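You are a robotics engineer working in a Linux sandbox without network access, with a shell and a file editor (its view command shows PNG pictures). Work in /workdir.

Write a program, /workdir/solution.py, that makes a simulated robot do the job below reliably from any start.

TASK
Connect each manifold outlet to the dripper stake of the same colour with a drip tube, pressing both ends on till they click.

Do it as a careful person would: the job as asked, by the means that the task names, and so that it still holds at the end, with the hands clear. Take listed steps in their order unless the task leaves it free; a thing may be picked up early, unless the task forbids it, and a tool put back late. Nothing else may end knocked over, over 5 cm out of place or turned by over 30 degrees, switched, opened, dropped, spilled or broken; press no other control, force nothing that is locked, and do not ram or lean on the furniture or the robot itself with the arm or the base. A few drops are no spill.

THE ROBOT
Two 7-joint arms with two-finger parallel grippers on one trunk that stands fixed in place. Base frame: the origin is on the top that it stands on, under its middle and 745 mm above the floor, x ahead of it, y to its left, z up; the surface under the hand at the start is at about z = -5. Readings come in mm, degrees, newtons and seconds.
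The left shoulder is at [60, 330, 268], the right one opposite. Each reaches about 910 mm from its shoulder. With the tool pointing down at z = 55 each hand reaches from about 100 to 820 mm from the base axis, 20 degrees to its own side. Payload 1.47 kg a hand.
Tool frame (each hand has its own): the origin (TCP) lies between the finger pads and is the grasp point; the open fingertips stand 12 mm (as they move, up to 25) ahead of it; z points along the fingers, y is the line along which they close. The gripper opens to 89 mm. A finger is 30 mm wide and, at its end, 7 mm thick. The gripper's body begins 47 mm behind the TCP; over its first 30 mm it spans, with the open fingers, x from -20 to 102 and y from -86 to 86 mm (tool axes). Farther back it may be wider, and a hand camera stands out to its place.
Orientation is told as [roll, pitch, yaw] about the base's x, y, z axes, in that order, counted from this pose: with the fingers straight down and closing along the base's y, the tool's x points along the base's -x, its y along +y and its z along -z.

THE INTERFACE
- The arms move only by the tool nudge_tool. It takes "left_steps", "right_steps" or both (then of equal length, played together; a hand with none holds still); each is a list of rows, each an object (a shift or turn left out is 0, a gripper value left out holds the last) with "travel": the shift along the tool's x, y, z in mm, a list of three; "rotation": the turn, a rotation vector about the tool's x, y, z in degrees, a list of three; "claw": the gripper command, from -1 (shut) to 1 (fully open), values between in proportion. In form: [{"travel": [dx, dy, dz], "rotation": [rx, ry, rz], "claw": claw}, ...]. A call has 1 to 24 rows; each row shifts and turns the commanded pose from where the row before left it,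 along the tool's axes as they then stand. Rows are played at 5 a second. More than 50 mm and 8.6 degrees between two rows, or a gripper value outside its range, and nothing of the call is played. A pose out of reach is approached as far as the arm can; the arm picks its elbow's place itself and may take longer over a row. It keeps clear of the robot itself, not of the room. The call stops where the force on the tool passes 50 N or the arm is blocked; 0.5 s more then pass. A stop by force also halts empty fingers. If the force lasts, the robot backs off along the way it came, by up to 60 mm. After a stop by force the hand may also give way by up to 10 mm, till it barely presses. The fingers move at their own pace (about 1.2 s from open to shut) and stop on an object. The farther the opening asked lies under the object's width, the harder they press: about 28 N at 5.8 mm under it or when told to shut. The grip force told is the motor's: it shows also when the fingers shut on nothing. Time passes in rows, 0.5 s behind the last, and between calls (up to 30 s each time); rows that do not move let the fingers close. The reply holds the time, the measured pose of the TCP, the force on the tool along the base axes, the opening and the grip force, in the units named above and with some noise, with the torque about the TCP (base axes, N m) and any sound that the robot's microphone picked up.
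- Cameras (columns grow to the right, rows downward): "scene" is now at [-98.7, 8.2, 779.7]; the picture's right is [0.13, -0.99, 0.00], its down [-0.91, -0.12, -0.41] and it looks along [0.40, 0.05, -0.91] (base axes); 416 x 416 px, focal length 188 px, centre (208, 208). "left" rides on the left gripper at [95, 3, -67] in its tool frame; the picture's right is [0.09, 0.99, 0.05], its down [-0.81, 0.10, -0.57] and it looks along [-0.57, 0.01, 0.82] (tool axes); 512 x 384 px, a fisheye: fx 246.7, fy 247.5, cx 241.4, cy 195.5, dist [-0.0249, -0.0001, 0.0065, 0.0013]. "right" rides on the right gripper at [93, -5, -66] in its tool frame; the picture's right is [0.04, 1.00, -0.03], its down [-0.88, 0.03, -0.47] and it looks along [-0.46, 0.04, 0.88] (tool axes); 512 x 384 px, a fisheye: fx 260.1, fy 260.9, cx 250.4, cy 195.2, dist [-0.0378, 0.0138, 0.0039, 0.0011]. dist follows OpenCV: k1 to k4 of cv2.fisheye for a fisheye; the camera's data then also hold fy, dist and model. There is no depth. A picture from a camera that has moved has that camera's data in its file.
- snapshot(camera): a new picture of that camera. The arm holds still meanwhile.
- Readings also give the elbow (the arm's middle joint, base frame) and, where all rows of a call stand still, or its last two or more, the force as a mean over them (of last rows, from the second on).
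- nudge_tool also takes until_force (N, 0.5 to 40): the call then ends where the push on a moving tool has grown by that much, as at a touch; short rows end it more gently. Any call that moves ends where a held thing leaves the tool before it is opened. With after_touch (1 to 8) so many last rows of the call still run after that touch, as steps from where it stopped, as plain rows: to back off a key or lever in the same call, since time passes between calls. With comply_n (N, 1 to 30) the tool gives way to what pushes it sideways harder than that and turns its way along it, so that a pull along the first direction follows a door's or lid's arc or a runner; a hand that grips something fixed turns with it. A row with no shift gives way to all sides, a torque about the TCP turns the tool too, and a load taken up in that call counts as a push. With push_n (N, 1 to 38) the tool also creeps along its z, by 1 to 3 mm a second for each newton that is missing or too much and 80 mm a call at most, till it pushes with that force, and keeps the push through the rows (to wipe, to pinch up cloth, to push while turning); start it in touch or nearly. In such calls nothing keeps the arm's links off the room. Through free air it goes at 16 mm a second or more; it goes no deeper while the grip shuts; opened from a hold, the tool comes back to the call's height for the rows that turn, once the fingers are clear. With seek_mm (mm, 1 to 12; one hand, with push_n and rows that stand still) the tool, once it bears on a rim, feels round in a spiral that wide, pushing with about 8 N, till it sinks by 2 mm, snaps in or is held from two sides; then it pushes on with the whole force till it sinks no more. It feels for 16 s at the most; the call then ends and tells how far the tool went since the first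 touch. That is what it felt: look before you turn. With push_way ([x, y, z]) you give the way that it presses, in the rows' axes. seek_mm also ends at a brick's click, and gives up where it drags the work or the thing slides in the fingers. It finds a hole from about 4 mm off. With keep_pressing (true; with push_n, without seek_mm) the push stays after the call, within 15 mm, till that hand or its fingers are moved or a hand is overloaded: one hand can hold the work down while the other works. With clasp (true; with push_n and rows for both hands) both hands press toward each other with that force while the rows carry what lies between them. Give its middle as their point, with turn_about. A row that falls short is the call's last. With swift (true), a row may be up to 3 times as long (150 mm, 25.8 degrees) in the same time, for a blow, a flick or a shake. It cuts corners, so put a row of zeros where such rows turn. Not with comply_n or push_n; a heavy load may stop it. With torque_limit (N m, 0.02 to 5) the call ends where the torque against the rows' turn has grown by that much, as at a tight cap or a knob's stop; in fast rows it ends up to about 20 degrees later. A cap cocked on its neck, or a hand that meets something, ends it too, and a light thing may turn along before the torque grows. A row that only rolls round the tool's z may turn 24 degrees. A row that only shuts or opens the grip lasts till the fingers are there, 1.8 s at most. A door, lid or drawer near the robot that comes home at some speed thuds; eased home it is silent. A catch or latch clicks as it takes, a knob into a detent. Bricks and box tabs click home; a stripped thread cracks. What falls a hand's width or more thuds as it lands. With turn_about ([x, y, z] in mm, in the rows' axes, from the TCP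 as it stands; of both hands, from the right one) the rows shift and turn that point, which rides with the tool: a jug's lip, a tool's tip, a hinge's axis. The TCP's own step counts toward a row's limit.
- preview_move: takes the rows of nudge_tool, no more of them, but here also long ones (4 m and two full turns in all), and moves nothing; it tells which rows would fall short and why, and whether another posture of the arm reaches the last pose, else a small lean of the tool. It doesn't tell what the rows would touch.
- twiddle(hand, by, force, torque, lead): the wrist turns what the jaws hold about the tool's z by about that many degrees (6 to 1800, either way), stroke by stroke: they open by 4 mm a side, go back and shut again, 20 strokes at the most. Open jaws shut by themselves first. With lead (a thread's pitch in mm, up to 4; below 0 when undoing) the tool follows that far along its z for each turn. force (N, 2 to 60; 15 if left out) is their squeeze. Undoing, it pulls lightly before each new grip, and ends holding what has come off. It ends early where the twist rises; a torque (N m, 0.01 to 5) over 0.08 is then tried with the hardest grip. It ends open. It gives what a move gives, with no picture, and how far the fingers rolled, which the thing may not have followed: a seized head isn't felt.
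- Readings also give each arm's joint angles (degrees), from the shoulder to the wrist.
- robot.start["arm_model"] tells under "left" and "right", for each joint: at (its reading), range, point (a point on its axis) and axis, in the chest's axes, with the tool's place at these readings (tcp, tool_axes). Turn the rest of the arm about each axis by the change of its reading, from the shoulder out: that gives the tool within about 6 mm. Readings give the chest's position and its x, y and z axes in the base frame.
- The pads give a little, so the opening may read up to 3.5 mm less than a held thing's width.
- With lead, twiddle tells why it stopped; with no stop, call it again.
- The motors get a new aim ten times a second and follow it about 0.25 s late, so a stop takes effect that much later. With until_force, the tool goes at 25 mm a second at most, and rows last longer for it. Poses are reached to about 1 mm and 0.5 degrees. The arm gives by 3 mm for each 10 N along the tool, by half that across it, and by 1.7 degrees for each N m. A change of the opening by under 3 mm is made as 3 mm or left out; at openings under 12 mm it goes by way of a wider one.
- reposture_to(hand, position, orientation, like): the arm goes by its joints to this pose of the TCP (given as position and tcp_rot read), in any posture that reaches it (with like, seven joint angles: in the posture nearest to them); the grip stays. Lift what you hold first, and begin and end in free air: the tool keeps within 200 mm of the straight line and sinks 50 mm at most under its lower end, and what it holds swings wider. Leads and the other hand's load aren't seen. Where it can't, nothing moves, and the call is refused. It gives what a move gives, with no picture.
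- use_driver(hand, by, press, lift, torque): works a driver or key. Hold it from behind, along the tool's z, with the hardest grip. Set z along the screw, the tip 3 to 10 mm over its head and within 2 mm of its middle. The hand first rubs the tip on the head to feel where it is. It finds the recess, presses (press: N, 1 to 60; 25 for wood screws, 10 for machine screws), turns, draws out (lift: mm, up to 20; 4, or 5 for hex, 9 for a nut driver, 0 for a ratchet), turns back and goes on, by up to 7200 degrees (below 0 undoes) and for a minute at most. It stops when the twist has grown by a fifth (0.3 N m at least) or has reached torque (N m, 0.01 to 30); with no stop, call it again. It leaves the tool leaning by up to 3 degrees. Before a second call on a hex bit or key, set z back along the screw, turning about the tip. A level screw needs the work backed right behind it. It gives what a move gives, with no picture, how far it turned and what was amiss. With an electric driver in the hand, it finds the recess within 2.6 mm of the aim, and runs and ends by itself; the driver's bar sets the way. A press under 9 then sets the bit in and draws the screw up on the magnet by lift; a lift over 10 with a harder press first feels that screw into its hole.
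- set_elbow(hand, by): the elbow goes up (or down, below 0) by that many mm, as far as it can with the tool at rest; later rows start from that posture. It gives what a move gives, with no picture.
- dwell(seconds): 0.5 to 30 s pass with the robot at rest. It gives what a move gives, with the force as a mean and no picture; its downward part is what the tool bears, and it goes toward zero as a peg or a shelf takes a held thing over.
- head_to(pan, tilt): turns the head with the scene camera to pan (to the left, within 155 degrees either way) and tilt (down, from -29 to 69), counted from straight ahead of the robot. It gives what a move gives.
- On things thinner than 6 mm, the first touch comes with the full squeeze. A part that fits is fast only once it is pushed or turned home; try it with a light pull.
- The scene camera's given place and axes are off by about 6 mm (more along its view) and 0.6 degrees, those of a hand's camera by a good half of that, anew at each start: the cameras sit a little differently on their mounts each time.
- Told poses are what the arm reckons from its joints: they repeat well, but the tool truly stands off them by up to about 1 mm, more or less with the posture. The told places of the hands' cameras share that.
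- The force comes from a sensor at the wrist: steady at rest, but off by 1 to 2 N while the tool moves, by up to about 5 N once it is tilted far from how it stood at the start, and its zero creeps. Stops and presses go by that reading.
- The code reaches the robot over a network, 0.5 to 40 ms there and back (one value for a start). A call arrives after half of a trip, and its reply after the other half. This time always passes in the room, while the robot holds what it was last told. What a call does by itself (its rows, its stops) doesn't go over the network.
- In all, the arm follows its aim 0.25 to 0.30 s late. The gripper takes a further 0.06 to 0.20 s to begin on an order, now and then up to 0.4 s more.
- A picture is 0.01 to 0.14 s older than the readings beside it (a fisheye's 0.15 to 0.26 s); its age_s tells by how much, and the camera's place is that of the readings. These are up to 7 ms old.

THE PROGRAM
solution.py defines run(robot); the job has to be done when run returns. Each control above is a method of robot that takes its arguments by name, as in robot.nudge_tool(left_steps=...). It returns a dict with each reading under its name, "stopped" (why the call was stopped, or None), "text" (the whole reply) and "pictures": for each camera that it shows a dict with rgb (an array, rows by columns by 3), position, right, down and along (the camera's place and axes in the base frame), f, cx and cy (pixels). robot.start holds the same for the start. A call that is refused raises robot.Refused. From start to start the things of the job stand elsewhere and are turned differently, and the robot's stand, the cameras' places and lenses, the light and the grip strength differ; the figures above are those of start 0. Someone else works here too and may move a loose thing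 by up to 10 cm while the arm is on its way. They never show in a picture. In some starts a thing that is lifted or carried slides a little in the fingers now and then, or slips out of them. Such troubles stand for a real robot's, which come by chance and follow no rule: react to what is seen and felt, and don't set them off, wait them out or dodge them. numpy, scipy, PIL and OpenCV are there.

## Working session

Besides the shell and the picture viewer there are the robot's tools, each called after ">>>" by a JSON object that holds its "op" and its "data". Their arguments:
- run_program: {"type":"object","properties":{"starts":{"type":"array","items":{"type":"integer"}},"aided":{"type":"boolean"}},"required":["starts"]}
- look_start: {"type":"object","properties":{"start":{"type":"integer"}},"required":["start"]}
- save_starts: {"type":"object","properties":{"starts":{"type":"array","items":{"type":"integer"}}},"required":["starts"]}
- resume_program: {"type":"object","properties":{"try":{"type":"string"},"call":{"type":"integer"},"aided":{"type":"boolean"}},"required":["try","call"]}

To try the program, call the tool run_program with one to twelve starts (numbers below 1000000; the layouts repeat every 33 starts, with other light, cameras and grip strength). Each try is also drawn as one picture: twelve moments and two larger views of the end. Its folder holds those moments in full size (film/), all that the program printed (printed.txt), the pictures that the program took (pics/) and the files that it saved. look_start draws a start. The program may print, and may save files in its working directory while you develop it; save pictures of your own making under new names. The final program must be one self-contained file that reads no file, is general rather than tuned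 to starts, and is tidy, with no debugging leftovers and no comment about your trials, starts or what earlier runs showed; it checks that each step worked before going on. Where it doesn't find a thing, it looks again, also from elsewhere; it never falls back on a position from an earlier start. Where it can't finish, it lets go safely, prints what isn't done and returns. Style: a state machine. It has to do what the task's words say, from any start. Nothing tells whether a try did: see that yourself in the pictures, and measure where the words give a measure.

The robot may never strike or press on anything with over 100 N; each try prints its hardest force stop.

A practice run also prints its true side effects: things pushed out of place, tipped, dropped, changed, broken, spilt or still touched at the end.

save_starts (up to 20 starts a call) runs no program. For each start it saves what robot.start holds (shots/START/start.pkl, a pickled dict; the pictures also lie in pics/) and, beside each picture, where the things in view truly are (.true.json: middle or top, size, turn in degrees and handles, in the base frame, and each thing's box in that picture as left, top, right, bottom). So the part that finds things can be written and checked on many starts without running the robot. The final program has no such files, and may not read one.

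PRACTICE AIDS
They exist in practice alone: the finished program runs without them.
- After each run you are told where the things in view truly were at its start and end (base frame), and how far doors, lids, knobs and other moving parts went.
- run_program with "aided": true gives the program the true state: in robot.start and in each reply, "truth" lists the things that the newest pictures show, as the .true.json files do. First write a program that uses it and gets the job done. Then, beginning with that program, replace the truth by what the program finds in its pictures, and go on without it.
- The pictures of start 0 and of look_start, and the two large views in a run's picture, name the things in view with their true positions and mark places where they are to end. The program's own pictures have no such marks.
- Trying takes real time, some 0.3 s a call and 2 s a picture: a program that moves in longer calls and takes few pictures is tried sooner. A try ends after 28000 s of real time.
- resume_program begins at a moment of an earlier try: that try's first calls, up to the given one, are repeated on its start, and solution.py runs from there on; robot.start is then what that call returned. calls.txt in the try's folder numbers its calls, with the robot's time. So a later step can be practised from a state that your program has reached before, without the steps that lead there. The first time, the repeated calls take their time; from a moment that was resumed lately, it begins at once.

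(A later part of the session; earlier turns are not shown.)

```bash
cd /workdir && cat src/d_arms.py src/e_grips.py
```

```text
# ---------------------------------------------------------------- the arms

GIVE = np.array([0.6, 0.6, 0.3])        # mm that an arm yields per newton, along the tool's axes


class Trouble(Exception):
    """A step did not work."""


def claw(opening):
    return opening / 44.5 - 1.0


class Arms:
    """Moves the hands to poses in the base frame and keeps the latest readings."""

    def __init__(self, robot):
        self.robot = robot
        self.readings = robot.start
        self.sounds = Counter()
        self.mounting = {hand: np.zeros(6) for hand in HANDS}
        self.winding = {hand: SIDE[hand] * robot.start[hand + "_joint angles"][6] for hand in HANDS}

    def take_in(self, reply):
        self.readings = reply
        heard = str(reply.get("heard")).replace("snap", "click")
        self.sounds.update(sound for sound in ("click", "pop") if sound in heard)

    def pose(self, hand):
        p = np.array(self.readings[hand + "_position"], float)
        R = Rotation.from_euler("xyz", self.readings[hand + "_tcp_rot"], degrees=True).as_matrix()
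        R = R @ tool_axes(180.0)
        return Pose(p, R, yaw_and_swing(R, self.winding[hand])[0])

    def load(self, hand):
        """The force (N) and the torque (N mm) on the tool."""
        return np.array([self.readings[hand + "_ft_force"], self.readings[hand + "_torque"]]) * [[1.0], [1e3]]

    def opening(self, hand):
        return self.readings[hand + "_opening"]

    def holds(self, hand, grip):
        return abs(self.opening(hand) - 2.0 * grip.radius) < 3.4 and self.readings[hand + "_gripper_force"] > 10.0

    def play(self, rows, **options):
        half_way = {hand: self.pose(hand).yaw - sum(row.get("rotation", UP * 0)[2] for row in hand_rows) / 2
                    for hand, hand_rows in rows.items()}
        self.take_in(self.robot.nudge_tool(**{hand + "_steps": rows[hand] for hand in rows}, **options))
        self.winding.update(half_way)
        return self.readings

    def rows_along(self, paths, step, turn_step=8.4):
        """Rows that take each hand through its poses, the hands keeping pace."""
        legs = {hand: list(zip([self.pose(hand)] + path, path)) for hand, path in paths.items()}
        rows = {hand: [] for hand in paths}
        for together in zip(*legs.values()):
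            count = 1 + int(max(max(norm(b.p - a.p) / step, turn_needed(a, b) / turn_step)
                                for a, b in together))
            for hand, (a, b) in zip(legs, together):
                poses = [between(a, b, i / count) for i in range(count + 1)]
                rows[hand] += [row_between(*pair) for pair in zip(poses, poses[1:])]
        return rows

    def reaches(self, paths):
        rows = self.rows_along(paths, 200.0, 45.0)
        reply = self.robot.preview_move(**{hand + "_steps": rows[hand][:24] for hand in paths})
        return "every row is in reach" in reply["text"]

    def move_together(self, paths, step=45.0, opening=None, must_arrive=True):
        rows = self.rows_along(paths, step)
        if opening is not None:
            for hand_rows in rows.values():
                hand_rows[0]["claw"] = claw(opening)
        for i in range(0, max(map(len, rows.values())), 24):
            reply = self.play({hand: hand_rows[i:i + 24] for hand, hand_rows in rows.items()})
            if reply["stopped"]:
                raise Trouble(reply["stopped"])
            if "out of reach" in reply["text"]:
                break
        for hand, path in paths.items():
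            if must_arrive and not self.is_at(hand, path[-1]):
                raise Trouble(f"the {hand} hand fell short of {np.round(path[-1].p)}")

    def is_at(self, hand, pose):
        now = self.pose(hand)
        return norm(now.p - pose.p) < 8.0 and norm(turn_vector(now.R.T @ pose.R)) < 5.0

    def move(self, hand, *path, **options):
        self.move_together({hand: list(path)}, **options)

    def move_exactly(self, hand, goal):
        before = self.load(hand)[0]
        for _ in range(3):
            self.move(hand, goal, step=12.0)
            if norm(self.pose(hand).p - goal.p) < 0.7:
                break
            if norm(self.load(hand)[0]) > norm(before) + 6.0:
                raise Trouble(f"the {hand} hand has met something")

    def touch(self, hand, goal, step=2.0):
        """Moves gently towards a pose; tells whether the hand met something on the way."""
        rows = self.rows_along({hand: [goal]}, step)[hand]
        return any(self.play({hand: rows[i:i + 24]}, until_force=4.0)["stopped"] for i in range(0, len(rows), 24))

    def shake(self, hand):
        """Frees the ends of a tube that have crossed."""
        self.play({hand: [{"travel": [0.0, y, 0.0]} for y in (40.0, -80.0, 80.0, -80.0, 40.0)]}, swift=True)

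    def push(self, hand, newtons, tare, pivot):
        """A small step towards pushing straight down with that force, giving way to any other load."""
        now = self.pose(hand)
        force, torque = self.load(hand) - tare
        missing = 0.75 * (force - newtons * UP)
        missing[2] = max(missing[2], -7.0)
        moment = (torque - np.cross(pivot - now.p, force)) @ now.R[:, 1]
        tilt = np.sign(moment) * np.clip((abs(moment) - 30.0 - abs(force[2])) / 45.0, 0.0, 2.5)
        lever = (pivot - now.p) @ now.R
        travel = GIVE * (missing @ now.R) + lever - turn([0.0, tilt, 0.0]) @ lever
        self.play({hand: [{"travel": travel.tolist(), "rotation": [0.0, float(tilt), 0.0]}]})
        return (self.load(hand) - tare)[0]

    def set_jaws(self, hand, opening):
        self.play({hand: [{"claw": claw(opening)}]})

    def rest(self, seconds):
        self.take_in(self.robot.dwell(seconds=seconds))

    def reposture(self, hand, goal):
        """Goes by the joints to a pose, with the elbow up and the wrist unwound; False if it can't."""
        swing = -SIDE[hand] * heading(goal.p - SHOULDER[hand])
        like = [swing, -20.0, 0.0, 120.0, 0.0, 80.0, SIDE[hand] * goal.yaw + swing]
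        angles = Rotation.from_matrix(goal.R @ tool_axes(180.0).T).as_euler("xyz", degrees=True)
        try:
            self.take_in(self.robot.reposture_to(hand=hand, position=goal.p.tolist(),
                                                 orientation=angles.tolist(), like=like))
        except self.robot.Refused:
            return False
        self.winding[hand] = goal.yaw
        if self.readings["stopped"]:
            raise Trouble(self.readings["stopped"])
        return True

    def look(self, hand):
        self.rest(0.5)                  # a picture is older than the pose that comes with it
        picture = self.robot.snapshot(camera=hand)["pictures"][hand]
        return View(picture, self.mounting[hand], self.pose(hand), self.opening(hand))


# ---------------------------------------------------------------- grips

LEAN = 45.0                             # between the tool and a connector held for mounting
MOUNT_GRIP = Connector(np.array([8.2, 0.0, 19.5]), turn([0.0, LEAN, 0.0]) @ UP)     # in the tool's frame
CLEAR_HEIGHT = 320.0                    # of the TCP over the bench, for travelling

Pick = namedtuple("Pick", "hand target yaw lean opening merit")


def gripper_points(opening):
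    """Points on the gripper's hull, in the tool's frame."""
    half = opening / 2
    layers = [((-15, 0, 15), (half, half + 8), FINGERTIP), ((-15, 15), (half + 14,), 0.0),
              ((-15, 15), (half + 38,), -30.0), ((-32, 32), (20, 55), -61.0),
              ((60, 102), (15,), -47.0), ((-57, 120), (20,), -85.0), ((-57, 50), (45,), -130.0)]
    return np.array([(x, side * y, z) for xs, ys, z in layers for x, y, side in product(xs, ys, (-1, 1))])


def in_base(pose, points):
    return pose.p + points @ pose.R.T


def backed_off(pose, by):
    return shifted(pose, -by * pose.R[:, 2])


def wrist_offset(hand, pose):
    """From the shoulder to the wrist, as seen from above."""
    return (backed_off(pose, 250.0).p - SHOULDER[hand])[:2]


def wound(hand, pose):
    """The same pose, with the yaw, give or take full turns, that the wrist reaches most easily."""
    ahead = heading(wrist_offset(hand, pose))
    return pose._replace(yaw=ahead + wrap(pose.yaw - ahead))


def pick_pose(bench, target, yaw, lean):
    """The pose with the fingertips at the bench top on both sides of a lying connector or stretch."""
    corner = np.array([15.0 * np.sign(lean), 0.0, FINGERTIP])
    place = target.centre + np.sign(lean) * min(12.0, 170.0 / max(abs(lean), 1.0)) * toward(yaw)
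    return tool_pose(at_height(place, bench.z), yaw, lean, point=corner)


def finger_spots(pick):
    """For each finger, points beside the target where it comes down."""
    along = pick.target.centre + np.outer((-12.0, -6.0, 0.0, 6.0, 12.0), pick.target.mouth)
    return [along + side * (pick.opening / 2 + 4.0) * np.cross(UP, pick.target.mouth) for side in (-1, 1)]


def finger_room(pose, opening, others):
    """How far the fingers stay from other connectors and the tubes' ends."""
    fingers = np.array(list(product(np.linspace(-15, 15, 5), np.outer((-1, 1), opening / 2 + np.array([0, 7.5])).flat,
                                    np.linspace(0.0, FINGERTIP, 4))))
    along = np.arange(-45.0, 11.0, 5.0)
    gaps = [norm(in_base(pose, fingers)[:, None] - other.centre - np.outer(along, other.mouth))
            - np.where(along < -16.0, TUBE_RADIUS, BODY_RADIUS) for other in others]
    return np.min(gaps, initial=np.inf)


def possible_picks(bench, targets, favoured_hand, tried):
    """Ways to pick up a tube that keep the gripper clear, the most promising first."""
    picks = []
    for target, hand, flip in product(targets, HANDS, (0.0, 180.0)):
        others = [other for other in targets if other is not target and other.radius == BODY_RADIUS
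                  and norm(other.centre - target.centre) < 120.0]
        worth = 20.0 * target.score - 5.0 * (flip != 0.0) - 18.0 * (hand != favoured_hand)
        worth -= 40.0 * (SIDE[hand] * bench.local(target.centre)[0] < -100.0)
        ways = product((0.0, -18.0, 18.0, -32.0, 32.0, -45.0, -55.0), (38.0, 30.0, 25.0, 22.0))
        if target.radius == TUBE_RADIUS:
            worth -= 40.0
            ways = product((0.0, -18.0, 18.0), (20.0,))
        for lean, opening in ways:
            pose = wound(hand, pick_pose(bench, target, heading(target.mouth) + flip, lean))
            wrist = wrist_offset(hand, pose)
            winding = abs(pose.yaw - heading(wrist))
            room = min(bench.clearance(in_base(pose, gripper_points(opening))).min(),
                       finger_room(pose, opening, others))
            merit = worth + min(room, 16.0) + 1.2 * min(room, opening / 2 - target.radius)
            merit -= 0.008 * lean ** 2 + 0.2 * max(0.0, winding - 110.0)
            merit -= 0.4 * max(0.0, 220.0 - norm(wrist)) + 0.1 * max(0.0, norm(wrist) - 520.0)
            merit -= sum(15.0 + 10.0 * (old.hand == hand and abs(old.yaw - pose.yaw) < 30.0 and old.lean == lean)
                         for old in tried if norm(old.target.centre - target.centre) < 14.0)
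            if room > 2.0 and winding < 172.0 and 130.0 < norm(wrist) < 780.0:
                picks.append(Pick(hand, target, pose.yaw, lean, opening, merit))
    return sorted(picks, key=lambda pick: -pick.merit)


def steepness(grip):
    """How steeply the tube leaves an upright tool."""
    return np.degrees(np.arcsin(grip.mouth[2]))


def carrying_pose(hand, grip, place, mouth_yaw, most_lean):
    """The pose that holds a connector at a place, as near to level as the lean allows."""
    lean = min(steepness(grip), most_lean)
    if grip.mouth[0] > 0:
        return tool_pose(place, mouth_yaw, -lean, point=grip.centre)
    return tool_pose(place, mouth_yaw - SIDE[hand] * 180.0, lean, point=grip.centre)


def holding_poses(bench, hand, grip, mouth_yaw):
    """Ways to hold a tube out over the bare strip behind the planter, as (pose, where its end hangs)."""
    side = SIDE[hand]
    u = side * np.clip(110.0 - side * bench.point(0.0, STRIP, 0.0)[1], -70.0, 300.0)
    for farthest, most_lean in ((600.0, 25.0), (570.0, 25.0), (570.0, 12.0), (540.0, 12.0), (520.0, 0.0)):
        v = STRIP - np.clip(bench.point(u, STRIP, 0.0)[0] - farthest, 0.0, 65.0)
        hanging = bench.point(u, v, 140.0)
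        held = hanging + 75.0 * toward(mouth_yaw) + (200.0 - 1.4 * max(steepness(grip) - most_lean, 0.0)) * UP
        yield carrying_pose(hand, grip, held, mouth_yaw, most_lean), hanging


def taking_pose(connector, yaw):
    return tool_pose(connector.centre, yaw, LEAN, connector.mouth, MOUNT_GRIP.centre)


def protrusion(view):
    """How much farther than meant a held connector stands out of the jaws, by the hand's own picture."""
    along = np.arange(-28.0, 36.1, 0.5)
    front = MOUNT_GRIP.centre + 7.0 * np.cross([0.0, 1.0, 0.0], MOUNT_GRIP.mouth)
    strip = front + along[:, None, None] * MOUNT_GRIP.mouth + np.outer((-4.0, 0.0, 4.0), (0.0, 1.0, 0.0))
    rgb = view.at(view.rgb, in_base(view.tool, strip))
    gap = colour_gap(rgb[4:], rgb[:-4]).mean(axis=1)
    shifts = np.arange(-8.0, 16.1, 0.5)
    ends, inside = (np.interp(shifts[:, None] + offsets, along[2:-2], gap / (gap + 0.25))
                    for offsets in ([-BODY_HALF, BODY_HALF], np.arange(-11.0, 11.1)))
    return shifts[np.argmax(ends.sum(axis=1) - inside.max(axis=1))]


# ---------------------------------------------------------------- where the hands stand to fit a tube

End = namedtuple("End", "top yaw")      # a port, and the yaw of the hand that serves it


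@dataclass
class Stance:
    stake: int
    stake_hand: str
    ends: dict                          # an End for each hand
    cost: float
    clashes: np.ndarray                 # added cost for each other tube, if that is fitted earlier
    crowded: bool                       # the hands would touch, so that they have to take turns
    previewed: bool = False


def mount_pose(end, height=0.0):
    """The pose that holds a connector upright, its mouth at a height over a collar."""
    return tool_pose(end.top + (height + BODY_HALF) * UP, end.yaw, LEAN, point=MOUNT_GRIP.centre)


def ways_to_lean(bench, hand, top, best_yaw, swings, row_end):
    """(cost, End) for a hand at a port. Its camera hangs low, so it stays before the row or past its end."""
    for swing in swings:
        pose = wound(hand, mount_pose(End(top, bench.yaw + best_yaw + swing)))
        camera = bench.local(top + 113.0 * toward(pose.yaw))
        gripper = top[:2] + np.outer((120.0, 190.0), toward(pose.yaw)[:2])
        own, other, mast = (norm(gripper - at[:2]) for at in (SHOULDER[hand], SHOULDER[OTHER[hand]], FEET[2]))
        cost = 0.4 * abs(swing) + max(0.0, 230.0 - own[-1]) + 0.5 * max(0.0, own[-1] - 520.0)
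        cost += 0.6 * max(0.0, 230.0 - other.min()) + 0.4 * max(0.0, 60.0 - mast.min())
        if abs(camera[0]) > row_end[0] or camera[1] < row_end[1]:
            yield cost, End(top, pose.yaw)


def clashes(bench, partners, end):
    """How deep, seen from above, each fitted tube would reach into the gripper that serves a port."""
    offsets = np.linspace(bench.stakes, bench.outlets[partners], 12) - end.top
    along, across = offsets @ toward(end.yaw), offsets @ toward(end.yaw + 90.0)
    half_width = np.interp(along, (0.0, 8.0, 30.0, 55.0, 180.0, 200.0), (0.0, 30.0, 54.0, 63.0, 63.0, 0.0))
    return np.maximum(half_width - np.abs(across), 0.0).max(axis=0)


def possible_stances(bench, partners, stake):
    stances = []
    for hand in HANDS:
        side, top = SIDE[hand], bench.stakes[stake]
        at_stake = ways_to_lean(bench, hand, top, side * 108.0, side * np.array([0, -6, -20, -40]), (230, -20))
        at_outlet = ways_to_lean(bench, OTHER[hand], bench.outlets[partners[stake]], 180.0,
                                 np.outer((10, 30, 50, 65, 80, 95, 110), (-1, 1)).ravel(), (150, -160))
        for (stake_cost, stake_end), (outlet_cost, outlet_end) in product(at_stake, at_outlet):
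            cost = 2.0 * stake_cost + outlet_cost - 0.15 * side * bench.local(top)[0]
            depth = clashes(bench, partners, stake_end) + clashes(bench, partners, outlet_end)
            grippers = [in_base(mount_pose(end), np.outer(np.arange(-20.0, -250.0, -20.0), UP))
                        for end in (stake_end, outlet_end)]
            crowded = norm(grippers[0][:, None] - grippers[1]).min() < 118.0
            stances.append(Stance(stake, hand, {hand: stake_end, OTHER[hand]: outlet_end},
                                  cost + 40.0 * crowded, depth ** 2 / 15.0, crowded))
    return stances


def best_order(stances, joined, busier_hand):
    """The cheapest stances for the stakes not yet joined, in the order to take them."""
    @cache
    def rest(done):
        plans = []
        for stake in set(range(PAIRS)) - done:
            costs = [stance.cost + stance.clashes[list(done)].sum() + 8.0 * (stance.stake_hand != busier_hand)
                     for stance in stances[stake]]
            cost, later = rest(done | {stake})
            plans.append((cost + min(costs), [stances[stake][np.argmin(costs)]] + later))
        return min(plans, key=lambda plan: plan[0], default=(0.0, []))

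    return rest(frozenset(joined))[1]


def mounting_paths(bench, stance, poses, head_start):
    """For both hands, the way from these poses over the flowers and down to just over their ports."""
    goals = {hand: mount_pose(end, BARB + 16.0) for hand, end in stance.ends.items()}
    aside = np.mean([poses[hand].p - goals[hand].p for hand in HANDS], axis=0) @ bench.u
    paths = {}
    for hand, goal in goals.items():
        if stance.crowded and hand == stance.stake_hand:
            goal = shifted(goal, 45.0 * bench.v + 45.0 * UP + 30.0 * SIDE[hand] * bench.u)
        above = goal._replace(p=at_height(goal.p, bench.z + 265.0))
        yaw = poses[hand].yaw + head_start * (goal.yaw - poses[hand].yaw)
        behind = tool_pose(above.p + (1.0 - head_start) * aside * bench.u + 150.0 * bench.v, yaw, LEAN)
        paths[hand] = [behind, above, shifted(goal, 25.0 * UP), goal]
    return paths
```

```bash
cd /workdir && sed -n 1,400p src/f_job.py
```

```text
# ---------------------------------------------------------------- the state machine

SETBACKS_PER_TUBE = 24
MISSES_PER_PICK = 3
OUTLOOKS = np.array([(0, 0, 0), (-110, -40, 0), (170, -150, 0), (-40, 130, 0), (-60, -190, 20)])


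class Job:
    """Each state is a method that does one step, checks it and returns the next state."""

    def __init__(self, robot):
        self.arms = Arms(robot)
        self.bench = None
        self.partners = None        # for each stake, its outlet
        self.stances = None         # for each stake, the ways to stand at it and at its outlet
        self.stance = None          # the one in use
        self.joined = set()
        self.pick = None
        self.tried = []             # picks made since the last tube was fitted
        self.hanging = None         # where the tube's free connector is expected
        self.misses = 0             # setbacks since a hand last took a connector
        self.grips = {}             # by hand: the held connector in the tool's frame
        self.mountable = set()      # hands whose grip is fit for mounting
        self.snapped = set()        # hands whose end of the tube is on its port
        self.protrusion = {}        # by hand, as measured before mounting
        self.tare = {}              # by hand: the load on the tool before it touches
        self.setbacks = 0

    def run(self):
        state = self.survey
        while state:
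            note(self, state.__name__)  # dbg
            try:
                state = state()
            except (Trouble, self.arms.robot.Refused) as trouble:
                print(f"{state.__name__}: {trouble}")
                self.setbacks += 1
                if state == self.give_up:
                    state = self.finish
                else:
                    state = self.recover if self.setbacks <= SETBACKS_PER_TUBE else self.give_up

    # ---- moves and checks that several states share

    def park_pose(self, hand):
        side = SIDE[hand]
        y = side * max(side * self.bench.origin[1] + 350.0, 150.0)
        return tool_pose([390.0, y, self.bench.z + CLEAR_HEIGHT], 0.0, -10.0)

    def raised(self, pose, height=CLEAR_HEIGHT):
        return pose._replace(p=at_height(pose.p, max(pose.p[2], self.bench.z + height)))

    def rise(self, hand):
        """Lifts a hand clear of the tubes; where it catches on one, it backs away and tries again."""
        arms = self.arms
        for _ in range(3):
            now = arms.pose(hand)
            if now.p[2] > self.bench.z + 245.0 or not arms.touch(hand, self.raised(now, 255.0), step=5.0):
                break
            print('# caught', hand, now.p, arms.pose(hand).p)  # dbg
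            arms.move(hand, now, shifted(now, 40.0 * toward(now.yaw)), step=10.0, must_arrive=False)
        arms.move(hand, self.raised(arms.pose(hand)), must_arrive=False)
        now = arms.pose(hand)
        if now.p[2] < self.bench.z + 280.0:
            arms.move(hand, self.raised(tool_pose(now.p + [50.0, 0.0, 0.0], now.yaw)), must_arrive=False)

    def park(self, *hands):
        arms = self.arms
        for hand in sorted(hands, key=lambda hand: arms.pose(hand).p[0]):
            arms.move(hand, self.raised(arms.pose(hand)), must_arrive=False)
            if not arms.reposture(hand, self.park_pose(hand)):
                print('reposture refused', hand)  # dbg
                arms.move(hand, self.park_pose(hand), must_arrive=False)
                arms.reposture(hand, self.park_pose(hand))

    def back_out(self, hand):
        """A hand lets go of what it holds, backs out from under the tubes and rises."""
        arms = self.arms
        arms.set_jaws(hand, np.clip(arms.opening(hand), 32.0, 89.0))
        self.forget_grip(hand)
        now = arms.pose(hand)
        way = [backed_off(now, 45.0)]
        for by, straighter in product((160.0, 120.0, 80.0), (0.0, 0.4, 0.8)):
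            far = backed_off(now, by)
            far = between(far, tool_pose(far.p, far.yaw), straighter)
            if arms.reaches({hand: way + [far]}):
                way.append(far)
                break
        print('back', hand, round(norm(way[-1].p - now.p)), round(angle_between(way[-1].R[:, 2], -UP)))  # dbg
        if now.p[2] < self.bench.z + 290.0:
            arms.move(hand, *way, step=20.0, must_arrive=False)
            self.rise(hand)

    def withdraw(self, *hands):
        """The farther hand backs out first; after a setback it is the other way round."""
        for hand in sorted(hands, key=lambda hand: self.arms.pose(hand).p[0], reverse=self.setbacks % 2 == 0):
            self.back_out(hand)
        self.park(*hands)

    def grip_at_port(self, hand):
        """A hand goes to its port and shuts; tells whether it holds a connector there."""
        arms = self.arms
        pose = mount_pose(self.stance.ends[hand])
        near = backed_off(pose, 60.0)
        arms.move(hand, self.raised(tool_pose(near.p + 60.0 * self.bench.v, pose.yaw)), self.raised(near, 265.0), near,
                  step=30.0, opening=32.0)
        arms.move_exactly(hand, pose)
        self.tare[hand], self.protrusion[hand] = arms.load(hand), 0.0
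        arms.set_jaws(hand, 0.0)
        return arms.holds(hand, MOUNT_GRIP)

    def forget_grip(self, hand):
        self.grips.pop(hand, None)
        self.mountable.discard(hand)

    def check_grips(self):
        for hand, grip in self.grips.items():
            if not self.arms.holds(hand, grip):
                raise Trouble(f"the {hand} hand has lost its connector")

    def go_on_with_one_hand(self):
        self.check_grips()
        return self.hold_out if self.misses < MISSES_PER_PICK else self.lay_down

    def reachable_paths(self, stance, poses, lead_in=False):
        """Mounting paths from these poses that both arms can follow, with room to press; or None."""
        for head_start in (0.0, 0.5, 1.0):
            paths = mounting_paths(self.bench, stance, poses, head_start)
            if self.arms.reaches({hand: [poses[hand]] * lead_in + path[:2]
                                  + [shifted(path[-1], -30.0 * UP), backed_off(path[-1], 30.0)]
                                  for hand, path in paths.items()}):
                return paths
        return None

    def mouth_yaw(self, hand, grip, stance):
        """Where a held connector points while the other end changes hands.

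        For the last change it points to the robot, as at its outlet, so that the tube is not twisted.
        """
        if hand == stance.stake_hand or grip is not MOUNT_GRIP:
            return self.bench.yaw + SIDE[hand] * 90.0
        _, hanging = next(holding_poses(self.bench, hand, grip, 0.0))
        ahead = heading(hanging - SHOULDER[hand])
        return np.clip(self.bench.yaw + 180.0 * np.sign(stance.ends[hand].yaw), ahead - 165.0, ahead + 165.0)

    def mouth_height(self, hand):
        centre = in_base(self.arms.pose(hand), MOUNT_GRIP.centre)
        return centre[2] - BODY_HALF - self.protrusion[hand] - self.stance.ends[hand].top[2]

    # ---- states: getting to know the bench

    def survey(self):
        arms = self.arms
        for hand in sorted(HANDS, key=lambda hand: -abs(arms.pose(hand).p[1])):
            arms.reposture(hand, tool_pose([340.0, 260.0 * SIDE[hand], 330.0], 0.0))
        for x, y in product((300.0, 400.0), (150.0, 330.0)):
            place = np.array([x, y, 330.0]) + 12.0 * (self.setbacks % 4)
            arms.move_together({hand: [tool_pose(place * [1, SIDE[hand], 1], 0.0)] for hand in HANDS}, opening=89.0)
            for hand in HANDS:
                tops = find_ports(arms.look(hand))
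                if tops is not None:
                    self.bench = Bench(tops)
                    return self.measure_ports
        raise Trouble("the outlets and stakes are not to be seen")

    def measure_ports(self):
        arms, views, colours = self.arms, {}, {}
        self.park(*HANDS)
        for hand in HANDS:
            side = SIDE[hand]
            elsewhere = 25.0 * min(self.setbacks, 1) * toward(130.0 * self.setbacks)
            arms.move(hand, tool_pose(self.bench.point(0.0, -20.0, 290.0) + elsewhere, self.bench.yaw))
            views[hand] = [arms.look(hand)]
            tops = find_ports(views[hand][0])
            if tops is None:
                raise Trouble("the outlets and stakes are not where they seemed")
            bench = self.bench = Bench(tops)
            colours[hand] = [collar_colour(views[hand][0], top) for top in tops]
            for u, v, height, yaw, lean in ((110, -60, 200, 75, 35), (0, 0, 215, 0, 30),
                                            (10, -60, 180, -90, -30), (0, -100, 200, -160, 30)):
                pose = tool_pose(bench.point(side * u, v, height) + elsewhere, bench.yaw + side * yaw, lean)
                if arms.reaches({hand: [pose]}):
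                    arms.move(hand, pose, must_arrive=False)
                    views[hand].append(arms.look(hand))
            self.park(hand)
        tops, scatter = adjust_ports(views, tops, colours)
        self.partners, mismatch = pair_by_colour(colours)
        print('ports', [len(v) for v in views.values()], round(scatter, 2), round(mismatch, 3), self.partners, Bench(tops).origin, round(Bench(tops).yaw))  # dbg
        if scatter > 0.8 or mismatch > 0.12:
            for mounting in arms.mounting.values():
                mounting[:] = 0.0
            raise Trouble("the collars do not fit the pictures")
        self.bench = Bench(tops)
        self.stances = [possible_stances(self.bench, self.partners, stake) for stake in range(PAIRS)]
        return self.find_tube

    # ---- states: fetching a tube

    def next_stance(self, connectors):
        """The first stance of the best plan that the arms can carry out."""
        leftward = sum(np.sign(self.bench.local(connector.centre)[0]) for connector in connectors)
        while True:
            plan = best_order(self.stances, self.joined, "left" if leftward >= 0 else "right")
            stance = next((stance for stance in plan if not stance.previewed), None)
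            if stance is None:
                print('plan', *(f'{s.stake}{s.stake_hand[0]}{s.ends[s.stake_hand].yaw - self.bench.yaw:+.0f}{s.ends[OTHER[s.stake_hand]].yaw - self.bench.yaw:+.0f}/{s.cost:.0f}+{s.clashes[[*self.joined, *(t.stake for t in plan[:i])]].sum():.0f}' for i, s in enumerate(plan)))  # dbg
                return plan[0]
            taker, holder = stance.stake_hand, OTHER[stance.stake_hand]
            pose, hanging = list(holding_poses(self.bench, holder, MOUNT_GRIP,
                                               self.mouth_yaw(holder, MOUNT_GRIP, stance)))[-1]
            poses = {holder: pose, taker: tool_pose(hanging, self.bench.yaw + SIDE[taker] * 90.0, LEAN)}
            stance.previewed = True
            if not self.reachable_paths(stance, poses, lead_in=True):
                print('  no', stance.stake, taker[0], *(round(e.yaw - self.bench.yaw) for e in stance.ends.values()), [why(l[2]['text']) for l in self.arms.robot.log[-3:]])  # dbg
                stance.cost += 1000.0

    def choose_pick(self, picks):
        """Settles on the first of these picks that is in reach; tells whether there is one."""
        for pick in picks[:100]:
            pose = pick_pose(self.bench, pick.target, pick.yaw, pick.lean)
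            if self.arms.reaches({pick.hand: [self.raised(pose, 240.0), shifted(pose, -8.0 * UP)]}):
                self.pick = pick
                return True
        return False

    def find_tube(self):
        """Looks for the loose tubes, from elsewhere if need be, and chooses one."""
        arms, bench = self.arms, self.bench
        if len(self.tried) > SETBACKS_PER_TUBE:
            return self.give_up
        connectors, stretches = [], []
        outlooks = np.roll(OUTLOOKS, -(len(self.tried) // 3), axis=0)
        for outlook, good_enough in zip(outlooks, (15.0, 0.0, -15.0, -30.0, -np.inf)):
            for hand in HANDS:
                pose = shifted(self.park_pose(hand), outlook * [1, SIDE[hand], 1])
                if outlook.any() and arms.reaches({hand: [pose]}):
                    arms.move(hand, pose)
                view = arms.look(hand)
                for connector in lying_connectors(view, bench, view.p, 440.0):
                    if all(norm(connector.centre - known.centre) > 14.0 for known in connectors):
                        connectors.append(connector)
                        stretches += lying_stretches(view, bench, connector.centre - 70.0 * connector.mouth, 50.0)
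            if outlook.any():
                self.park(*HANDS)
            self.stance = self.next_stance(connectors)
            print('seen', len(connectors), len(stretches))  # dbg
            picks = possible_picks(bench, connectors + stretches, self.stance.stake_hand, self.tried)
            if self.choose_pick([pick for pick in picks if pick.merit > good_enough]):
                return self.approach
        raise Trouble("no loose tube is to be had")

    def approach(self):
        """The hand goes over the chosen tube, and chooses its grip anew by what it sees from there."""
        arms, bench, planned = self.arms, self.bench, self.pick
        hand, pose = planned.hand, pick_pose(bench, planned.target, planned.yaw, planned.lean)
        self.tried.append(planned)
        arms.move(hand, self.raised(pose, 240.0), shifted(pose, 90.0 * UP), opening=60.0)
        view = arms.look(hand)
        palette = Palette(view, bench)
        targets = lying_connectors(view, bench, pose.p, 150.0) + lying_stretches(view, bench, pose.p, 130.0)
        picks = [pick for pick in possible_picks(bench, targets, hand, self.tried[:-1])
                 if pick.hand == hand and norm(pick.target.centre - planned.target.centre) < 130.0
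                 and not any(map(palette.connector_at, finger_spots(pick)))]
        picks.sort(key=lambda pick: 0.1 * abs(pick.yaw - planned.yaw) - pick.merit
                   + 0.2 * norm(pick.target.centre - planned.target.centre))
        if not self.choose_pick(picks):
            raise Trouble("the tube is not to be had where it was seen")
        self.tried[-1] = self.pick
        print('pick', hand, self.pick.target.centre, self.pick.target.radius, *np.round(self.pick[2:]), 'moved', round(norm(self.pick.target.centre - planned.target.centre)), round(self.pick.yaw - planned.yaw), check(self, self.pick.target))  # dbg
        return self.grasp

    def grasp(self):
        """The hand feels for the bench top and shuts its jaws."""
        arms = self.arms
        hand, target, yaw, lean, opening, _ = self.pick
        now, pose = arms.pose(hand), pick_pose(self.bench, target, yaw, lean)
        if turn_needed(now, pose) > 30.0 or norm((now.p - pose.p)[:2]) > 30.0:
            arms.move(hand, self.raised(now, 200.0), self.raised(pose, 200.0))
        arms.move(hand, shifted(pose, 70.0 * UP), shifted(pose, 22.0 * UP), step=25.0, opening=opening)
        arms.touch(hand, shifted(pose, -6.0 * UP), step=1.5)
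        touched = arms.pose(hand)
        if touched.p[2] > pose.p[2] + 8.0:
            raise Trouble("the fingers met something above the bench")
        arms.move(hand, shifted(touched, 0.3 * target.radius * UP))
        arms.set_jaws(hand, 0.0)
        print('  touch', round(touched.p[2] - pose.p[2], 1), 'opening', arms.opening(hand))  # dbg
        if not arms.holds(hand, target):
            raise Trouble("the jaws missed the tube")
        now = arms.pose(hand)
        self.grips = {hand: target._replace(centre=(target.centre - now.p) @ now.R, mouth=target.mouth @ now.R)}
        self.misses = 0 if target.radius == BODY_RADIUS else MISSES_PER_PICK
        return self.carry

    def carry(self):
        """Lifts the tube and takes it round the end of the planter."""
        arms, bench = self.arms, self.bench
        (hand, grip), = self.grips.items()
        now = arms.pose(hand)
        u, v, _ = bench.local(now.p)
        goal, _ = next(holding_poses(bench, hand, grip, self.mouth_yaw(hand, grip, self.stance)))
        arms.move(hand, shifted(now, 60.0 * UP), self.raised(now, 200.0), step=35.0)
        if v < 150.0 and SIDE[hand] * u < 0.0:
            return self.take_back
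        path = []
        for share, corner in [(0.4, min(v, 60.0))] * int(v < 150.0) + [(0.8, 170.0)]:
            place = bench.point(SIDE[hand] * 290.0, corner, CLEAR_HEIGHT + 20.0)
            place[0] = np.clip(place[0], 280.0, 550.0)
            path.append(tool_pose(place, now.yaw + share * (goal.yaw - now.yaw)))
        arms.move(hand, *path, step=35.0)
        return self.go_on_with_one_hand()

    # ---- states: changing hands

    def hold_out(self):
        """The empty hand waits aside while the other holds the tube so that its far connector hangs free."""
        arms, bench = self.arms, self.bench
        (holder, grip), = self.grips.items()
        taker = OTHER[holder]
        mouth_yaw = self.mouth_yaw(holder, grip, self.stance)
        mouth_yaw -= np.sign(mouth_yaw) * (35.0 if abs(mouth_yaw) < 120.0 else 12.0) * (self.setbacks % 3)
        options = list(holding_poses(bench, holder, grip, mouth_yaw))
        outward = bench.yaw + SIDE[taker] * 90.0
        waiting = at_height(options[-1][1] + 250.0 * toward(outward), bench.z + CLEAR_HEIGHT)
        arms.move(taker, tool_pose(waiting, np.clip(arms.pose(taker).yaw, -140.0, 140.0)),
                  tool_pose(waiting, outward), must_arrive=False)
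        for pose, self.hanging in options:
            turning = at_height(options[-1][1], bench.z + CLEAR_HEIGHT)
            yaws = (arms.pose(holder).yaw, pose.yaw)
            path = [tool_pose(turning, yaw) for yaw in yaws if np.ptp(yaws) > 90.0] + [pose]
            if arms.reaches({holder: path}):
                break
            print('  no hold', holder, pose.p, round(pose.yaw), why(arms.robot.log[-1][2]['text']))  # dbg
        arms.move(holder, *path, step=30.0)
        if self.misses:
            arms.shake(holder)
        self.check_grips()
        return self.take

    def take(self):
        """The empty hand finds the hanging connector and grips it for mounting."""
        arms, bench = self.arms, self.bench
        holder, = self.grips
        hand, views = OTHER[holder], []
        outward = bench.yaw + SIDE[hand] * 90.0
        for yaw in outward + SIDE[hand] * np.array([-12.0, 24.0]):
            arms.move(hand, tool_pose(self.hanging + 118.0 * toward(yaw) + 130.0 * UP, yaw, LEAN),
                      opening=89.0, must_arrive=False)
            views.append(arms.look(hand))
        connector = hanging_connector(views, self.hanging)
        print('hang', holder[0], 'M' * (holder in self.mountable) + 'SO'[holder != self.stance.stake_hand], bench.local(connector.centre) - bench.local(self.hanging), 100 * bench.axes @ connector.mouth, round(connector.score, 2), check(self, connector))  # dbg
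        if connector.score < 0.09:
            raise Trouble("the hanging connector is not to be seen")
        for yaw in outward + SIDE[hand] * np.array([0.0, -20.0, 20.0, -40.0, 40.0]):
            pose = taking_pose(connector, yaw)
            hull = in_base(pose, gripper_points(64.0))
            clear = bench.clearance(hull).min() > 5.0 and hull[:, 2].min() > bench.z + 15.0
            if clear and arms.reaches({hand: [backed_off(pose, 110.0), backed_off(pose, -5.0)]}):
                break
            print('  no take', round(yaw), clear, why(arms.robot.log[-1][2]['text']))  # dbg
        else:
            raise Trouble("the hanging connector is out of reach")
        arms.move(hand, backed_off(pose, 110.0), backed_off(pose, 40.0), step=25.0, opening=64.0)
        connector = fit_connector(views + [arms.look(hand)], connector, 2.0)
        print('    refit', round(connector.score, 2), check(self, connector))  # dbg
        if connector.score < 0.05:
            raise Trouble("the hanging connector is not where it was seen")
        arms.move_exactly(hand, taking_pose(connector, yaw))
        arms.set_jaws(hand, 0.0)
        self.grips[hand] = MOUNT_GRIP
        arms.look(holder); arms.look(hand); print('     held', arms.opening(hand), check_grip(self, hand))  # dbg
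        self.check_grips()
        self.misses = 0
        self.mountable = self.mountable | {hand} if hand == self.stance.stake_hand else {hand}
        return self.bring if holder in self.mountable else self.let_go

    def let_go(self):
        """The hand whose grip is not fit for mounting lets its end of the tube hang."""
        arms = self.arms
        holder, = self.mountable
        hand = OTHER[holder]
        away = SIDE[holder] * self.bench.u
        arms.move(holder, self.raised(shifted(arms.pose(holder), 40.0 * away), 220.0), must_arrive=False)
        arms.set_jaws(hand, 60.0)
        self.forget_grip(hand)
        arms.move(hand, shifted(backed_off(arms.pose(hand), 25.0), -70.0 * away), must_arrive=False)
        return self.go_on_with_one_hand()

    # ---- states: mounting

    def bring(self):
        """Both hands take their connectors to just over the ports."""
        arms, planned = self.arms, self.stance
        poses = {hand: arms.pose(hand) for hand in HANDS}
        alike = [stance for stance in self.stances[planned.stake] if stance.stake_hand == planned.stake_hand
                 and all(abs(stance.ends[hand].yaw - planned.ends[hand].yaw) < 65.0 for hand in HANDS)]
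        alike.sort(key=lambda stance: stance.cost + stance.clashes[list(self.joined)].sum())
        for stance in alike:
            paths = self.reachable_paths(stance, poses)
            if paths:
                self.stance = stance
```

```bash
cd /workdir && sed -n 401,900p src/f_job.py
```

```text
                break
            print('  no bring', *(round(e.yaw - self.bench.yaw) for e in stance.ends.values()), [why(l[2]['text']) for l in self.arms.robot.log[-3:]])  # dbg
        else:
            planned.cost += 1000.0
            self.misses = MISSES_PER_PICK
            raise Trouble("the ports are out of reach")
        arms.move_together({hand: path[:-1] for hand, path in paths.items()}, step=30.0)
        arms.move_together({hand: path[-1:] for hand, path in paths.items()}, step=10.0)
        self.check_grips()
        return self.seat

    def fitting_hand(self):
        """The outlet's end is fitted first."""
        hand = self.stance.stake_hand
        return hand if self.snapped else OTHER[hand]

    def seat(self):
        """A connector is lowered, and feels round till it sits on its barb."""
        arms, hand = self.arms, self.fitting_hand()
        self.mountable.discard(hand)            # if this fails, the grip is not to be trusted
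        self.protrusion[hand] = protrusion(arms.look(hand))
        print('over', hand, round(self.stance.ends[hand].yaw - self.bench.yaw), self.protrusion[hand], check_grip(self, hand))  # dbg
        if not -5.5 < self.protrusion[hand] < 10.5:
            raise Trouble("the connector has slid in the jaws")
        above = mount_pose(self.stance.ends[hand], BARB + 6.0 + self.protrusion[hand])
        arms.move(hand, self.raised(above, arms.pose(hand).p[2] - self.bench.z), above, step=15.0)
        arms.sounds["click"] = 0
        for back, aside in ((-0.7, 0.0), (-4.0, 0.0), (2.5, 0.0), (-1.0, 3.0), (-1.0, -3.0)):
            start = shifted(above, back * toward(above.yaw) + aside * above.R[:, 1])
            arms.move_exactly(hand, start)
            self.tare[hand] = arms.load(hand)
            arms.touch(hand, shifted(start, -(BARB + 6.0) * UP))
            h0, t0 = self.mouth_height(hand), arms.readings['time']  # dbg
            if self.mouth_height(hand) > BARB - 4.5:
                arms.play({hand: [{}, {}]}, push_n=10.0, seek_mm=3.0, push_way=(-UP @ start.R).tolist())
            self.check_grips()
            now = arms.pose(hand)
            print('seat', hand, round(h0, 1), round(self.mouth_height(hand), 1), np.array([toward(now.yaw), now.R[:, 1]]) @ (now.p - above.p), round(arms.readings['time'] - t0), arms.readings.get('heard') or '')  # dbg
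            if arms.sounds["click"] or self.mouth_height(hand) < BARB - 3.0 and norm((now.p - start.p)[:2]) < 5.5:
                return self.press
            arms.move(hand, now._replace(p=at_height(now.p, above.p[2])), step=4.0)
        raise Trouble("the connector did not find its barb")

    def push(self, hand, newtons, steps):
        """Brings the push on a connector to that force; a sound or a loose connector ends it early."""
        arms, start, sounds = self.arms, self.mouth_height(hand), self.arms.sounds.copy()
        for _ in range(steps):
            force = arms.push(hand, newtons, self.tare[hand], self.stance.ends[hand].top + 8.0 * UP)
            TRACE.append(f'{force[2]:.0f}/{self.mouth_height(hand):.1f}/{angle_between(arms.pose(hand).R[:, 2], -UP) - LEAN:.0f}')  # dbg
            settled = norm(force - newtons * UP) < 2.0
            if settled or arms.sounds != sounds or not min(start, -3.5) <= self.mouth_height(hand) < start + 3.0:
                break

    def press(self):
        """Presses the connector till it clicks, then tries it with a light pull."""
        hand, sounds = self.fitting_hand(), self.arms.sounds
        for newtons, steps in ((37.0, 18), (5.0, 8), (39.0, 18), (5.0, 8), (43.0, 18)):
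            if not sounds["click"] and self.mouth_height(hand) > -3.5:
                self.push(hand, newtons, steps)
        home = self.mouth_height(hand)
        TRACE.append('snap' * sounds['click'])  # dbg
        self.push(hand, -3.0, 12)
        print('press', hand, *TRACE); TRACE.clear()  # dbg
        if not sounds["click"] or self.mouth_height(hand) > home + 2.5:
            raise Trouble("the connector did not click on")
        self.snapped.add(hand)
        if len(self.snapped) == 2:
            return self.release
        if self.stance.crowded:
            self.back_out(hand)
        return self.seat

    def release(self):
        self.withdraw(*HANDS)
        return self.inspect

    def inspect(self):
        """Looks whether both ends have stayed on; where it is in doubt, a hand feels for the connector."""
        palettes = [Palette(self.arms.look(hand), self.bench) for hand in HANDS]
        for hand, end in self.stance.ends.items():
            if not any(palette.connector_at(end.top + np.outer((14, 19, 24, 29), UP)) for palette in palettes):
                print('# doubt', hand)  # dbg
                if not self.grip_at_port(hand):
                    self.snapped.discard(hand)
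                    raise Trouble("a connector has come off again")
                self.withdraw(hand)
        self.joined.add(self.stance.stake)
        self.snapped, self.tried, self.setbacks = set(), [], 0
        print('joined', self.stance.stake, dict(self.arms.sounds))  # dbg
        return self.find_tube if len(self.joined) < PAIRS else self.finish

    # ---- states: after a setback

    def recover(self):
        """Clears the empty hands away and goes on from what the others still hold."""
        arms = self.arms
        if self.stances is None:
            return self.survey
        if len(self.snapped) == 2:
            return self.release
        arms.rest(1.0)
        empty = [hand for hand in HANDS if hand not in self.grips or not arms.holds(hand, self.grips[hand])]
        if empty:
            self.withdraw(*empty)
        if self.snapped:
            return self.seat if self.mountable - self.snapped else self.pull_off
        self.misses += 1
        return self.take_back if self.grips else self.find_tube

    def pull_off(self):
        """Takes the one fitted end off again, so that the other can be gripped anew."""
        arms = self.arms
        hand, = self.snapped
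        if hand not in self.grips:
            if not self.grip_at_port(hand):
                self.snapped.clear()
                raise Trouble("the fitted connector is gone")
            self.grips[hand] = MOUNT_GRIP
        for pull in range(6, 44, 4):
            self.check_grips()
            self.push(hand, -pull, 2)
            if self.mouth_height(hand) > 5.0:
                print('pull', *TRACE); TRACE.clear()  # dbg
                self.snapped.clear()
                return self.take_back
        raise Trouble("the connector does not come off")

    def take_back(self):
        """Lifts the tube clear and takes it over the strip, where the hands can change their grips."""
        arms, bench = self.arms, self.bench
        height = 280.0 if len(self.grips) == 2 else 400.0
        poses = {hand: self.raised(arms.pose(hand), height) for hand in self.grips}
        middle = np.mean([pose.p for pose in poses.values()], axis=0)
        if bench.local(middle)[1] < 60.0:
            u = bench.ahead + 110.0 * sum(SIDE[hand] for hand in poses)
            way = at_height(bench.point(u, 140.0, 0.0) - middle, 0.0)
            for by in (0.0 * way, way):
                arms.move_together({hand: [shifted(pose, by)] for hand, pose in poses.items()},
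                                   step=25.0, must_arrive=False)
        if len(self.grips) == 1:
            return self.go_on_with_one_hand()
        self.check_grips()
        self.stance.cost += 20.0
        if len(self.mountable) == 2 and self.misses < MISSES_PER_PICK:
            return self.bring
        if len(self.mountable) != 1:
            self.mountable = {self.stance.stake_hand}
        return self.let_go

    def lay_down(self):
        """Lays the tube out on the bare strip with its ends apart, to be picked up afresh."""
        arms, bench = self.arms, self.bench
        (hand, grip), = self.grips.items()
        self.park(OTHER[hand])
        if self.misses > MISSES_PER_PICK:
            self.park(hand)
        # A connector leads the way; a stretch is held crosswise, so that the halves trail side by side.
        mouth_yaw = bench.yaw + SIDE[hand] * (90.0 if grip.radius == BODY_RADIUS else 180.0 * (grip.mouth[0] <= 0))
        places = [bench.point(bench.ahead + SIDE[hand] * along, v, height) for along, v, height
                  in ((0, 170, 290), (10, STRIP, 210), (150, STRIP, 50), (150, STRIP, grip.radius + 3))]
        for most_lean in (LEAN, 30.0, 15.0, 0.0):
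            path = [carrying_pose(hand, grip, place, mouth_yaw, most_lean) for place in places]
            if arms.reaches({hand: path}):
                break
        arms.move(hand, *path[:-1], step=25.0)
        arms.touch(hand, path[-1])
        arms.set_jaws(hand, 45.0)
        self.forget_grip(hand)
        print('# laid', hand, grip.radius, round(steepness(grip)), most_lean)  # dbg
        arms.move(hand, shifted(arms.pose(hand), 40.0 * toward(mouth_yaw) + 25.0 * UP), must_arrive=False)
        self.withdraw(hand)
        self.tried.append(self.pick._replace(target=grip._replace(centre=places[-1])))      # the other end is next
        return self.find_tube

    def give_up(self):
        """Lays down a tube that is only held, and takes the hands away."""
        self.misses = MISSES_PER_PICK
        state = self.take_back
        while self.grips and not self.snapped:
            state = state()
        if self.bench:
            self.withdraw(*HANDS)
        return self.finish

    def finish(self):
        for hand in list(self.grips):
            self.arms.set_jaws(hand, 40.0)
        for stake in sorted(set(range(PAIRS)) - self.joined):
            print(f"Not done: stake {stake + 1} from the left is not connected to its outlet.")
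        if len(self.joined) == PAIRS:
            print("Each outlet is connected to its stake.")


def run(robot):
    Job(robot).run()
```

```bash
cd /workdir && cat off.py ed.py dev.py t26.py build.sh tail.py show.py; ls runs | tail -30
```

```text
import pickle,glob,sys,json
for f in sorted(glob.glob('/workdir/src/*.py')): exec(compile(open(f).read(),f,'exec'))
from mont import mont
np.set_printoptions(precision=1,suppress=True,linewidth=220)
class Fake:
    def __init__(s,st): s.start=st
def load(run,start=None):
    d=glob.glob(f'/workdir/runs/{int(run):03d}_'+('*' if start is None else f'start{start}'))[0]
    st,log=pickle.load(open(d+'/log.pkl','rb')); A=Arms(Fake(st)); V=[]
    for i,(n,k,r,note) in enumerate(log):
        if 'left_position' in r: A.readings=r
        if n=='snapshot' and k['camera']!='scene':
            h=k['camera']; pic=r['pictures'][h]
            if pic['rgb'].ndim<3: pic=dict(pic,rgb=cv2.imdecode(pic['rgb'],1))
            if note: A.mounting[h][:]=note['mounting'][h]
            v=View(pic,A.mounting[h],A.pose(h),A.opening(h)); v.hand=h; v.truth=r.get('truth'); v.call=i; v.note=note; v.readings=A.readings; V.append(v)
    A.dir=d; A.log=log
    return A,V
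def bgr(v): return np.ascontiguousarray(v.rgb[...,::-1]).astype(np.uint8)
def crop(v,c,half=40,txt=None):
    p=v.project(c.centre).round().astype(int); k=160/(2*half)*1.5
    im=cv2.copyMakeBorder(bgr(v),100,100,100,100,0)[p[1]+100-half:p[1]+100+half,p[0]+100-half:p[0]+100+half]
    im=cv2.resize(im,None,fx=k,fy=k,interpolation=cv2.INTER_CUBIC)
    for q in cylinder_outline(v,c.centre,c.mouth,BODY_RADIUS,BODY_HALF).pixels:
        cv2.circle(im,tuple(np.round((q-p+half+.5)*k-.5).astype(int)),1,(0,0,255),-1)
    if txt: cv2.putText(im,txt,(2,12),0,0.42,(0,255,255),1)
    return im
def tnear(v,p):
    T=[t for t in v.truth or [] if t['name']=='tube connector']
    return min(T,key=lambda t:norm(np.array(t['centre'])-p)) if T else None
def groups(V,state):
    G=[];last=None
    for v in V:
        if v.note['state']==state:
            if v.note is not last: G.append([])
            G[-1].append(v)
        last=v.note
    return G
def sub(p,a,b,count=1):
    p='/workdir/'+p; s=open(p).read(); assert a in s,(p,a); open(p,'w').write(s.replace(a,b,count))
def span(p,a,b,new):
    p='/workdir/'+p; s=open(p).read(); i=s.index(a); j=s.index(b,i) if b else len(s); open(p,'w').write(s[:i]+new+s[j:])
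GEO,VIS,CON,ARM,GRP,JOB=('src/'+n+'.py' for n in 'a_geometry b_vision c_connectors d_arms e_grips f_job'.split())


# ---- development wrapper: records every call
import pickle as _pickle, time as _time
np.set_printoptions(precision=1, suppress=True, linewidth=200)
class _Recorder:
    def __init__(s, robot):
        s._r = robot; s.start = robot.start; s.Refused = robot.Refused; s.log = []; s.note = ''; s.truth = None
    def __getattr__(s, name):
        f = getattr(s._r, name)
        def call(**k):
            r = f(**k)
            if name == 'snapshot': s.truth = r.get('truth')
            q = dict(r)
            if q.get('pictures'):
                q['pictures'] = {c: dict(p, rgb=cv2.imencode('.png', np.asarray(p['rgb'], np.uint8))[1]) for c, p in q['pictures'].items()} if name == 'snapshot' else None
            s.log.append((name, k, q, s.note)); return r
        return call
def note(job, name):
    job.arms.robot.note = dict(state=name, tops=job.bench and np.vstack([job.bench.outlets, job.bench.stakes]), mounting={h: m.copy() for h, m in job.arms.mounting.items()},
                               hanging=getattr(job, 'hanging', None), grips={h: tuple(g) for h, g in job.grips.items()}, ends=job.stance and {h: tuple(e) for h, e in job.stance.ends.items()})
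TRACE = []
import re as _re
def why(t):
    if 'every row' in t: return 'ok'
    return ','.join(h[0] + r + w.replace('the arm would meet the ', '').replace('the arm is ', '')[:9] for h, r, w in _re.findall(r'(left|right) hand would fall short: [^(]*\(row (\d+): ([^;]*);', t)) + ('+' if 'another posture' in t else '')
def _nearest(job, p):
    T = [t for t in job.arms.robot.truth or [] if t['name'] == 'tube connector']
    return min(T, key=lambda t: norm(np.array(t['centre']) - p)) if T else None
def check(job, c):
    t = _nearest(job, c.centre)
    return t and f"err{c.centre - 4 * c.mouth - t['centre']} dtilt {angle_between(c.mouth, -UP) - t.get('tilt', 0):.0f}"
def check_grip(job, hand):
    pose = job.arms.pose(hand); g = job.grips[hand]; c = in_base(pose, g.centre); m = pose.R @ g.mouth; t = _nearest(job, c)
    if not t: return ''
    d = (np.array(t['centre']) + 4 * m - c) @ pose.R
    return f"n,y,m{np.array([d @ np.cross([0, 1, 0], g.mouth), d[1], d @ g.mouth])} tilt {angle_between(m, -UP):.0f}/{t.get('tilt', 0)}"
_run = run
_print = print
_REC = []
def print(*a):
    s = ' '.join(map(str, a)); n = len(_REC[0].log) if _REC else 0
    open('trace.txt', 'a').write(f'{n} {s}\n')
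    if s.split(' ')[0].endswith(':') or s.startswith(('Not done', 'Each', 'reposture', '#')): _print(n, s[:130])
def run(robot):
    rec = _Recorder(robot); t = _time.time(); _REC.append(rec)
    try: _run(rec)
    finally:
        _pickle.dump((robot.start, rec.log), open('log.pkl', 'wb')); _print('calls', len(rec.log), 'real', round(_time.time() - t), 'cpu', round(_time.process_time()))
exec(open('/workdir/off.py').read())
A,V=load(29,37)
for v in V[:9]:
    a=disc_rows(v,OUTLET_HEIGHT-6,(41,59)); b=disc_rows(v,STAKE_HEIGHT-6,(62,88))
    print(v.call+1,v.hand,v.note['state'],find_ports(v) is not None,[(round(float(s),2),g[2,:2].round().tolist()) for s,g in a[:2]],[(round(float(s),2),g[2,:2].round().tolist()) for s,g in b[:2]])
W=[v for v in V if v.note['state']=='measure_ports']; L=W[0]; R=[v for v in W if v.hand=='right'][0]
cv2.imwrite('v/a.png',np.hstack([cv2.resize(bgr(v)[70:270,110:410],None,fx=2,fy=2,interpolation=cv2.INTER_CUBIC) for v in (L,R)]))
#!/bin/bash
cd /workdir; cat src/*.py "$@" dev.py > solution.py; python3 -m py_compile solution.py && wc -l solution.py
exec(open('/workdir/off.py').read())
import re
A,V=load(sys.argv[1],sys.argv[2] if sys.argv[2]!='-' else None)
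for spec in sys.argv[3:]:
  a,_,b=spec.partition(':'); a=int(a); b=int(b or a)
  for i,(n,k,r,note) in list(enumerate(A.log))[a-1:b]:
    if n in('dwell','snapshot'): continue
    s=f"{i+1} {note['state']} "+(n[:7]+' ' if n!='nudge_tool' else '')+' '.join(f'{a[0]}{len(b)}' if 'steps' in a else f'{a}={b}' for a,b in k.items() if not isinstance(b,list) or 'steps' in a)
    if 'left_position' in r:
        A.readings=r
        for h in HANDS:
            if h+'_steps' in k or k.get('hand')==h: s+=f" |{A.pose(h).p.round().astype(int)} y{A.pose(h).yaw:.0f} J{np.array(r[h+'_joint angles']).round().astype(int)} o{A.opening(h):.0f}"+(f' F{A.load(h)[0].round()}' if norm(A.load(h)[0])>2 else '')
        s+=' '+' '.join(f'{a}: {b}' for a,b in r.items() if b and not a.startswith(('left_','right_','left joints','right joints','stopped in','chest','head p','time','text','pictures','truth')))[:230]
    elif n=='preview_move': s+=' '+r['text'][:260]
    print(re.sub(' +',' ',s).replace('[ ','['))
# show.py run start cols scale call call ... : the pictures taken at (or just before) these calls
exec(open('/workdir/off.py').read())
A,V=load(sys.argv[1],sys.argv[2]); cols=int(sys.argv[3]); k=float(sys.argv[4]); ims=[]
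for c in map(int,sys.argv[5:]):
    v=[v for v in V if v.call<c][-1]; im=cv2.resize(bgr(v),None,fx=k,fy=k,interpolation=cv2.INTER_AREA)
    cv2.putText(im,f'{v.call+1} {v.hand} {v.note["state"]}',(3,14),0,0.5,(0,255,255),1); ims.append(im)
while len(ims)%cols: ims.append(ims[0]*0)
cv2.imwrite('/workdir/v/a.png',np.vstack([np.hstack(ims[i:i+cols]) for i in range(0,len(ims),cols)]))
026_start11
026_start13
026_start16
026_start19
026_start4
026_start5
026_start6
027_start1
027_start12
027_start14
027_start15
027_start17
027_start18
027_start3
027_start5
027_start7
027_start8
027_start9
028_start1
028_start17
028_start19
028_start3
028_start4
028_start9
029_start34
029_start36
029_start37
029_start42
029_start50
029_start52
```

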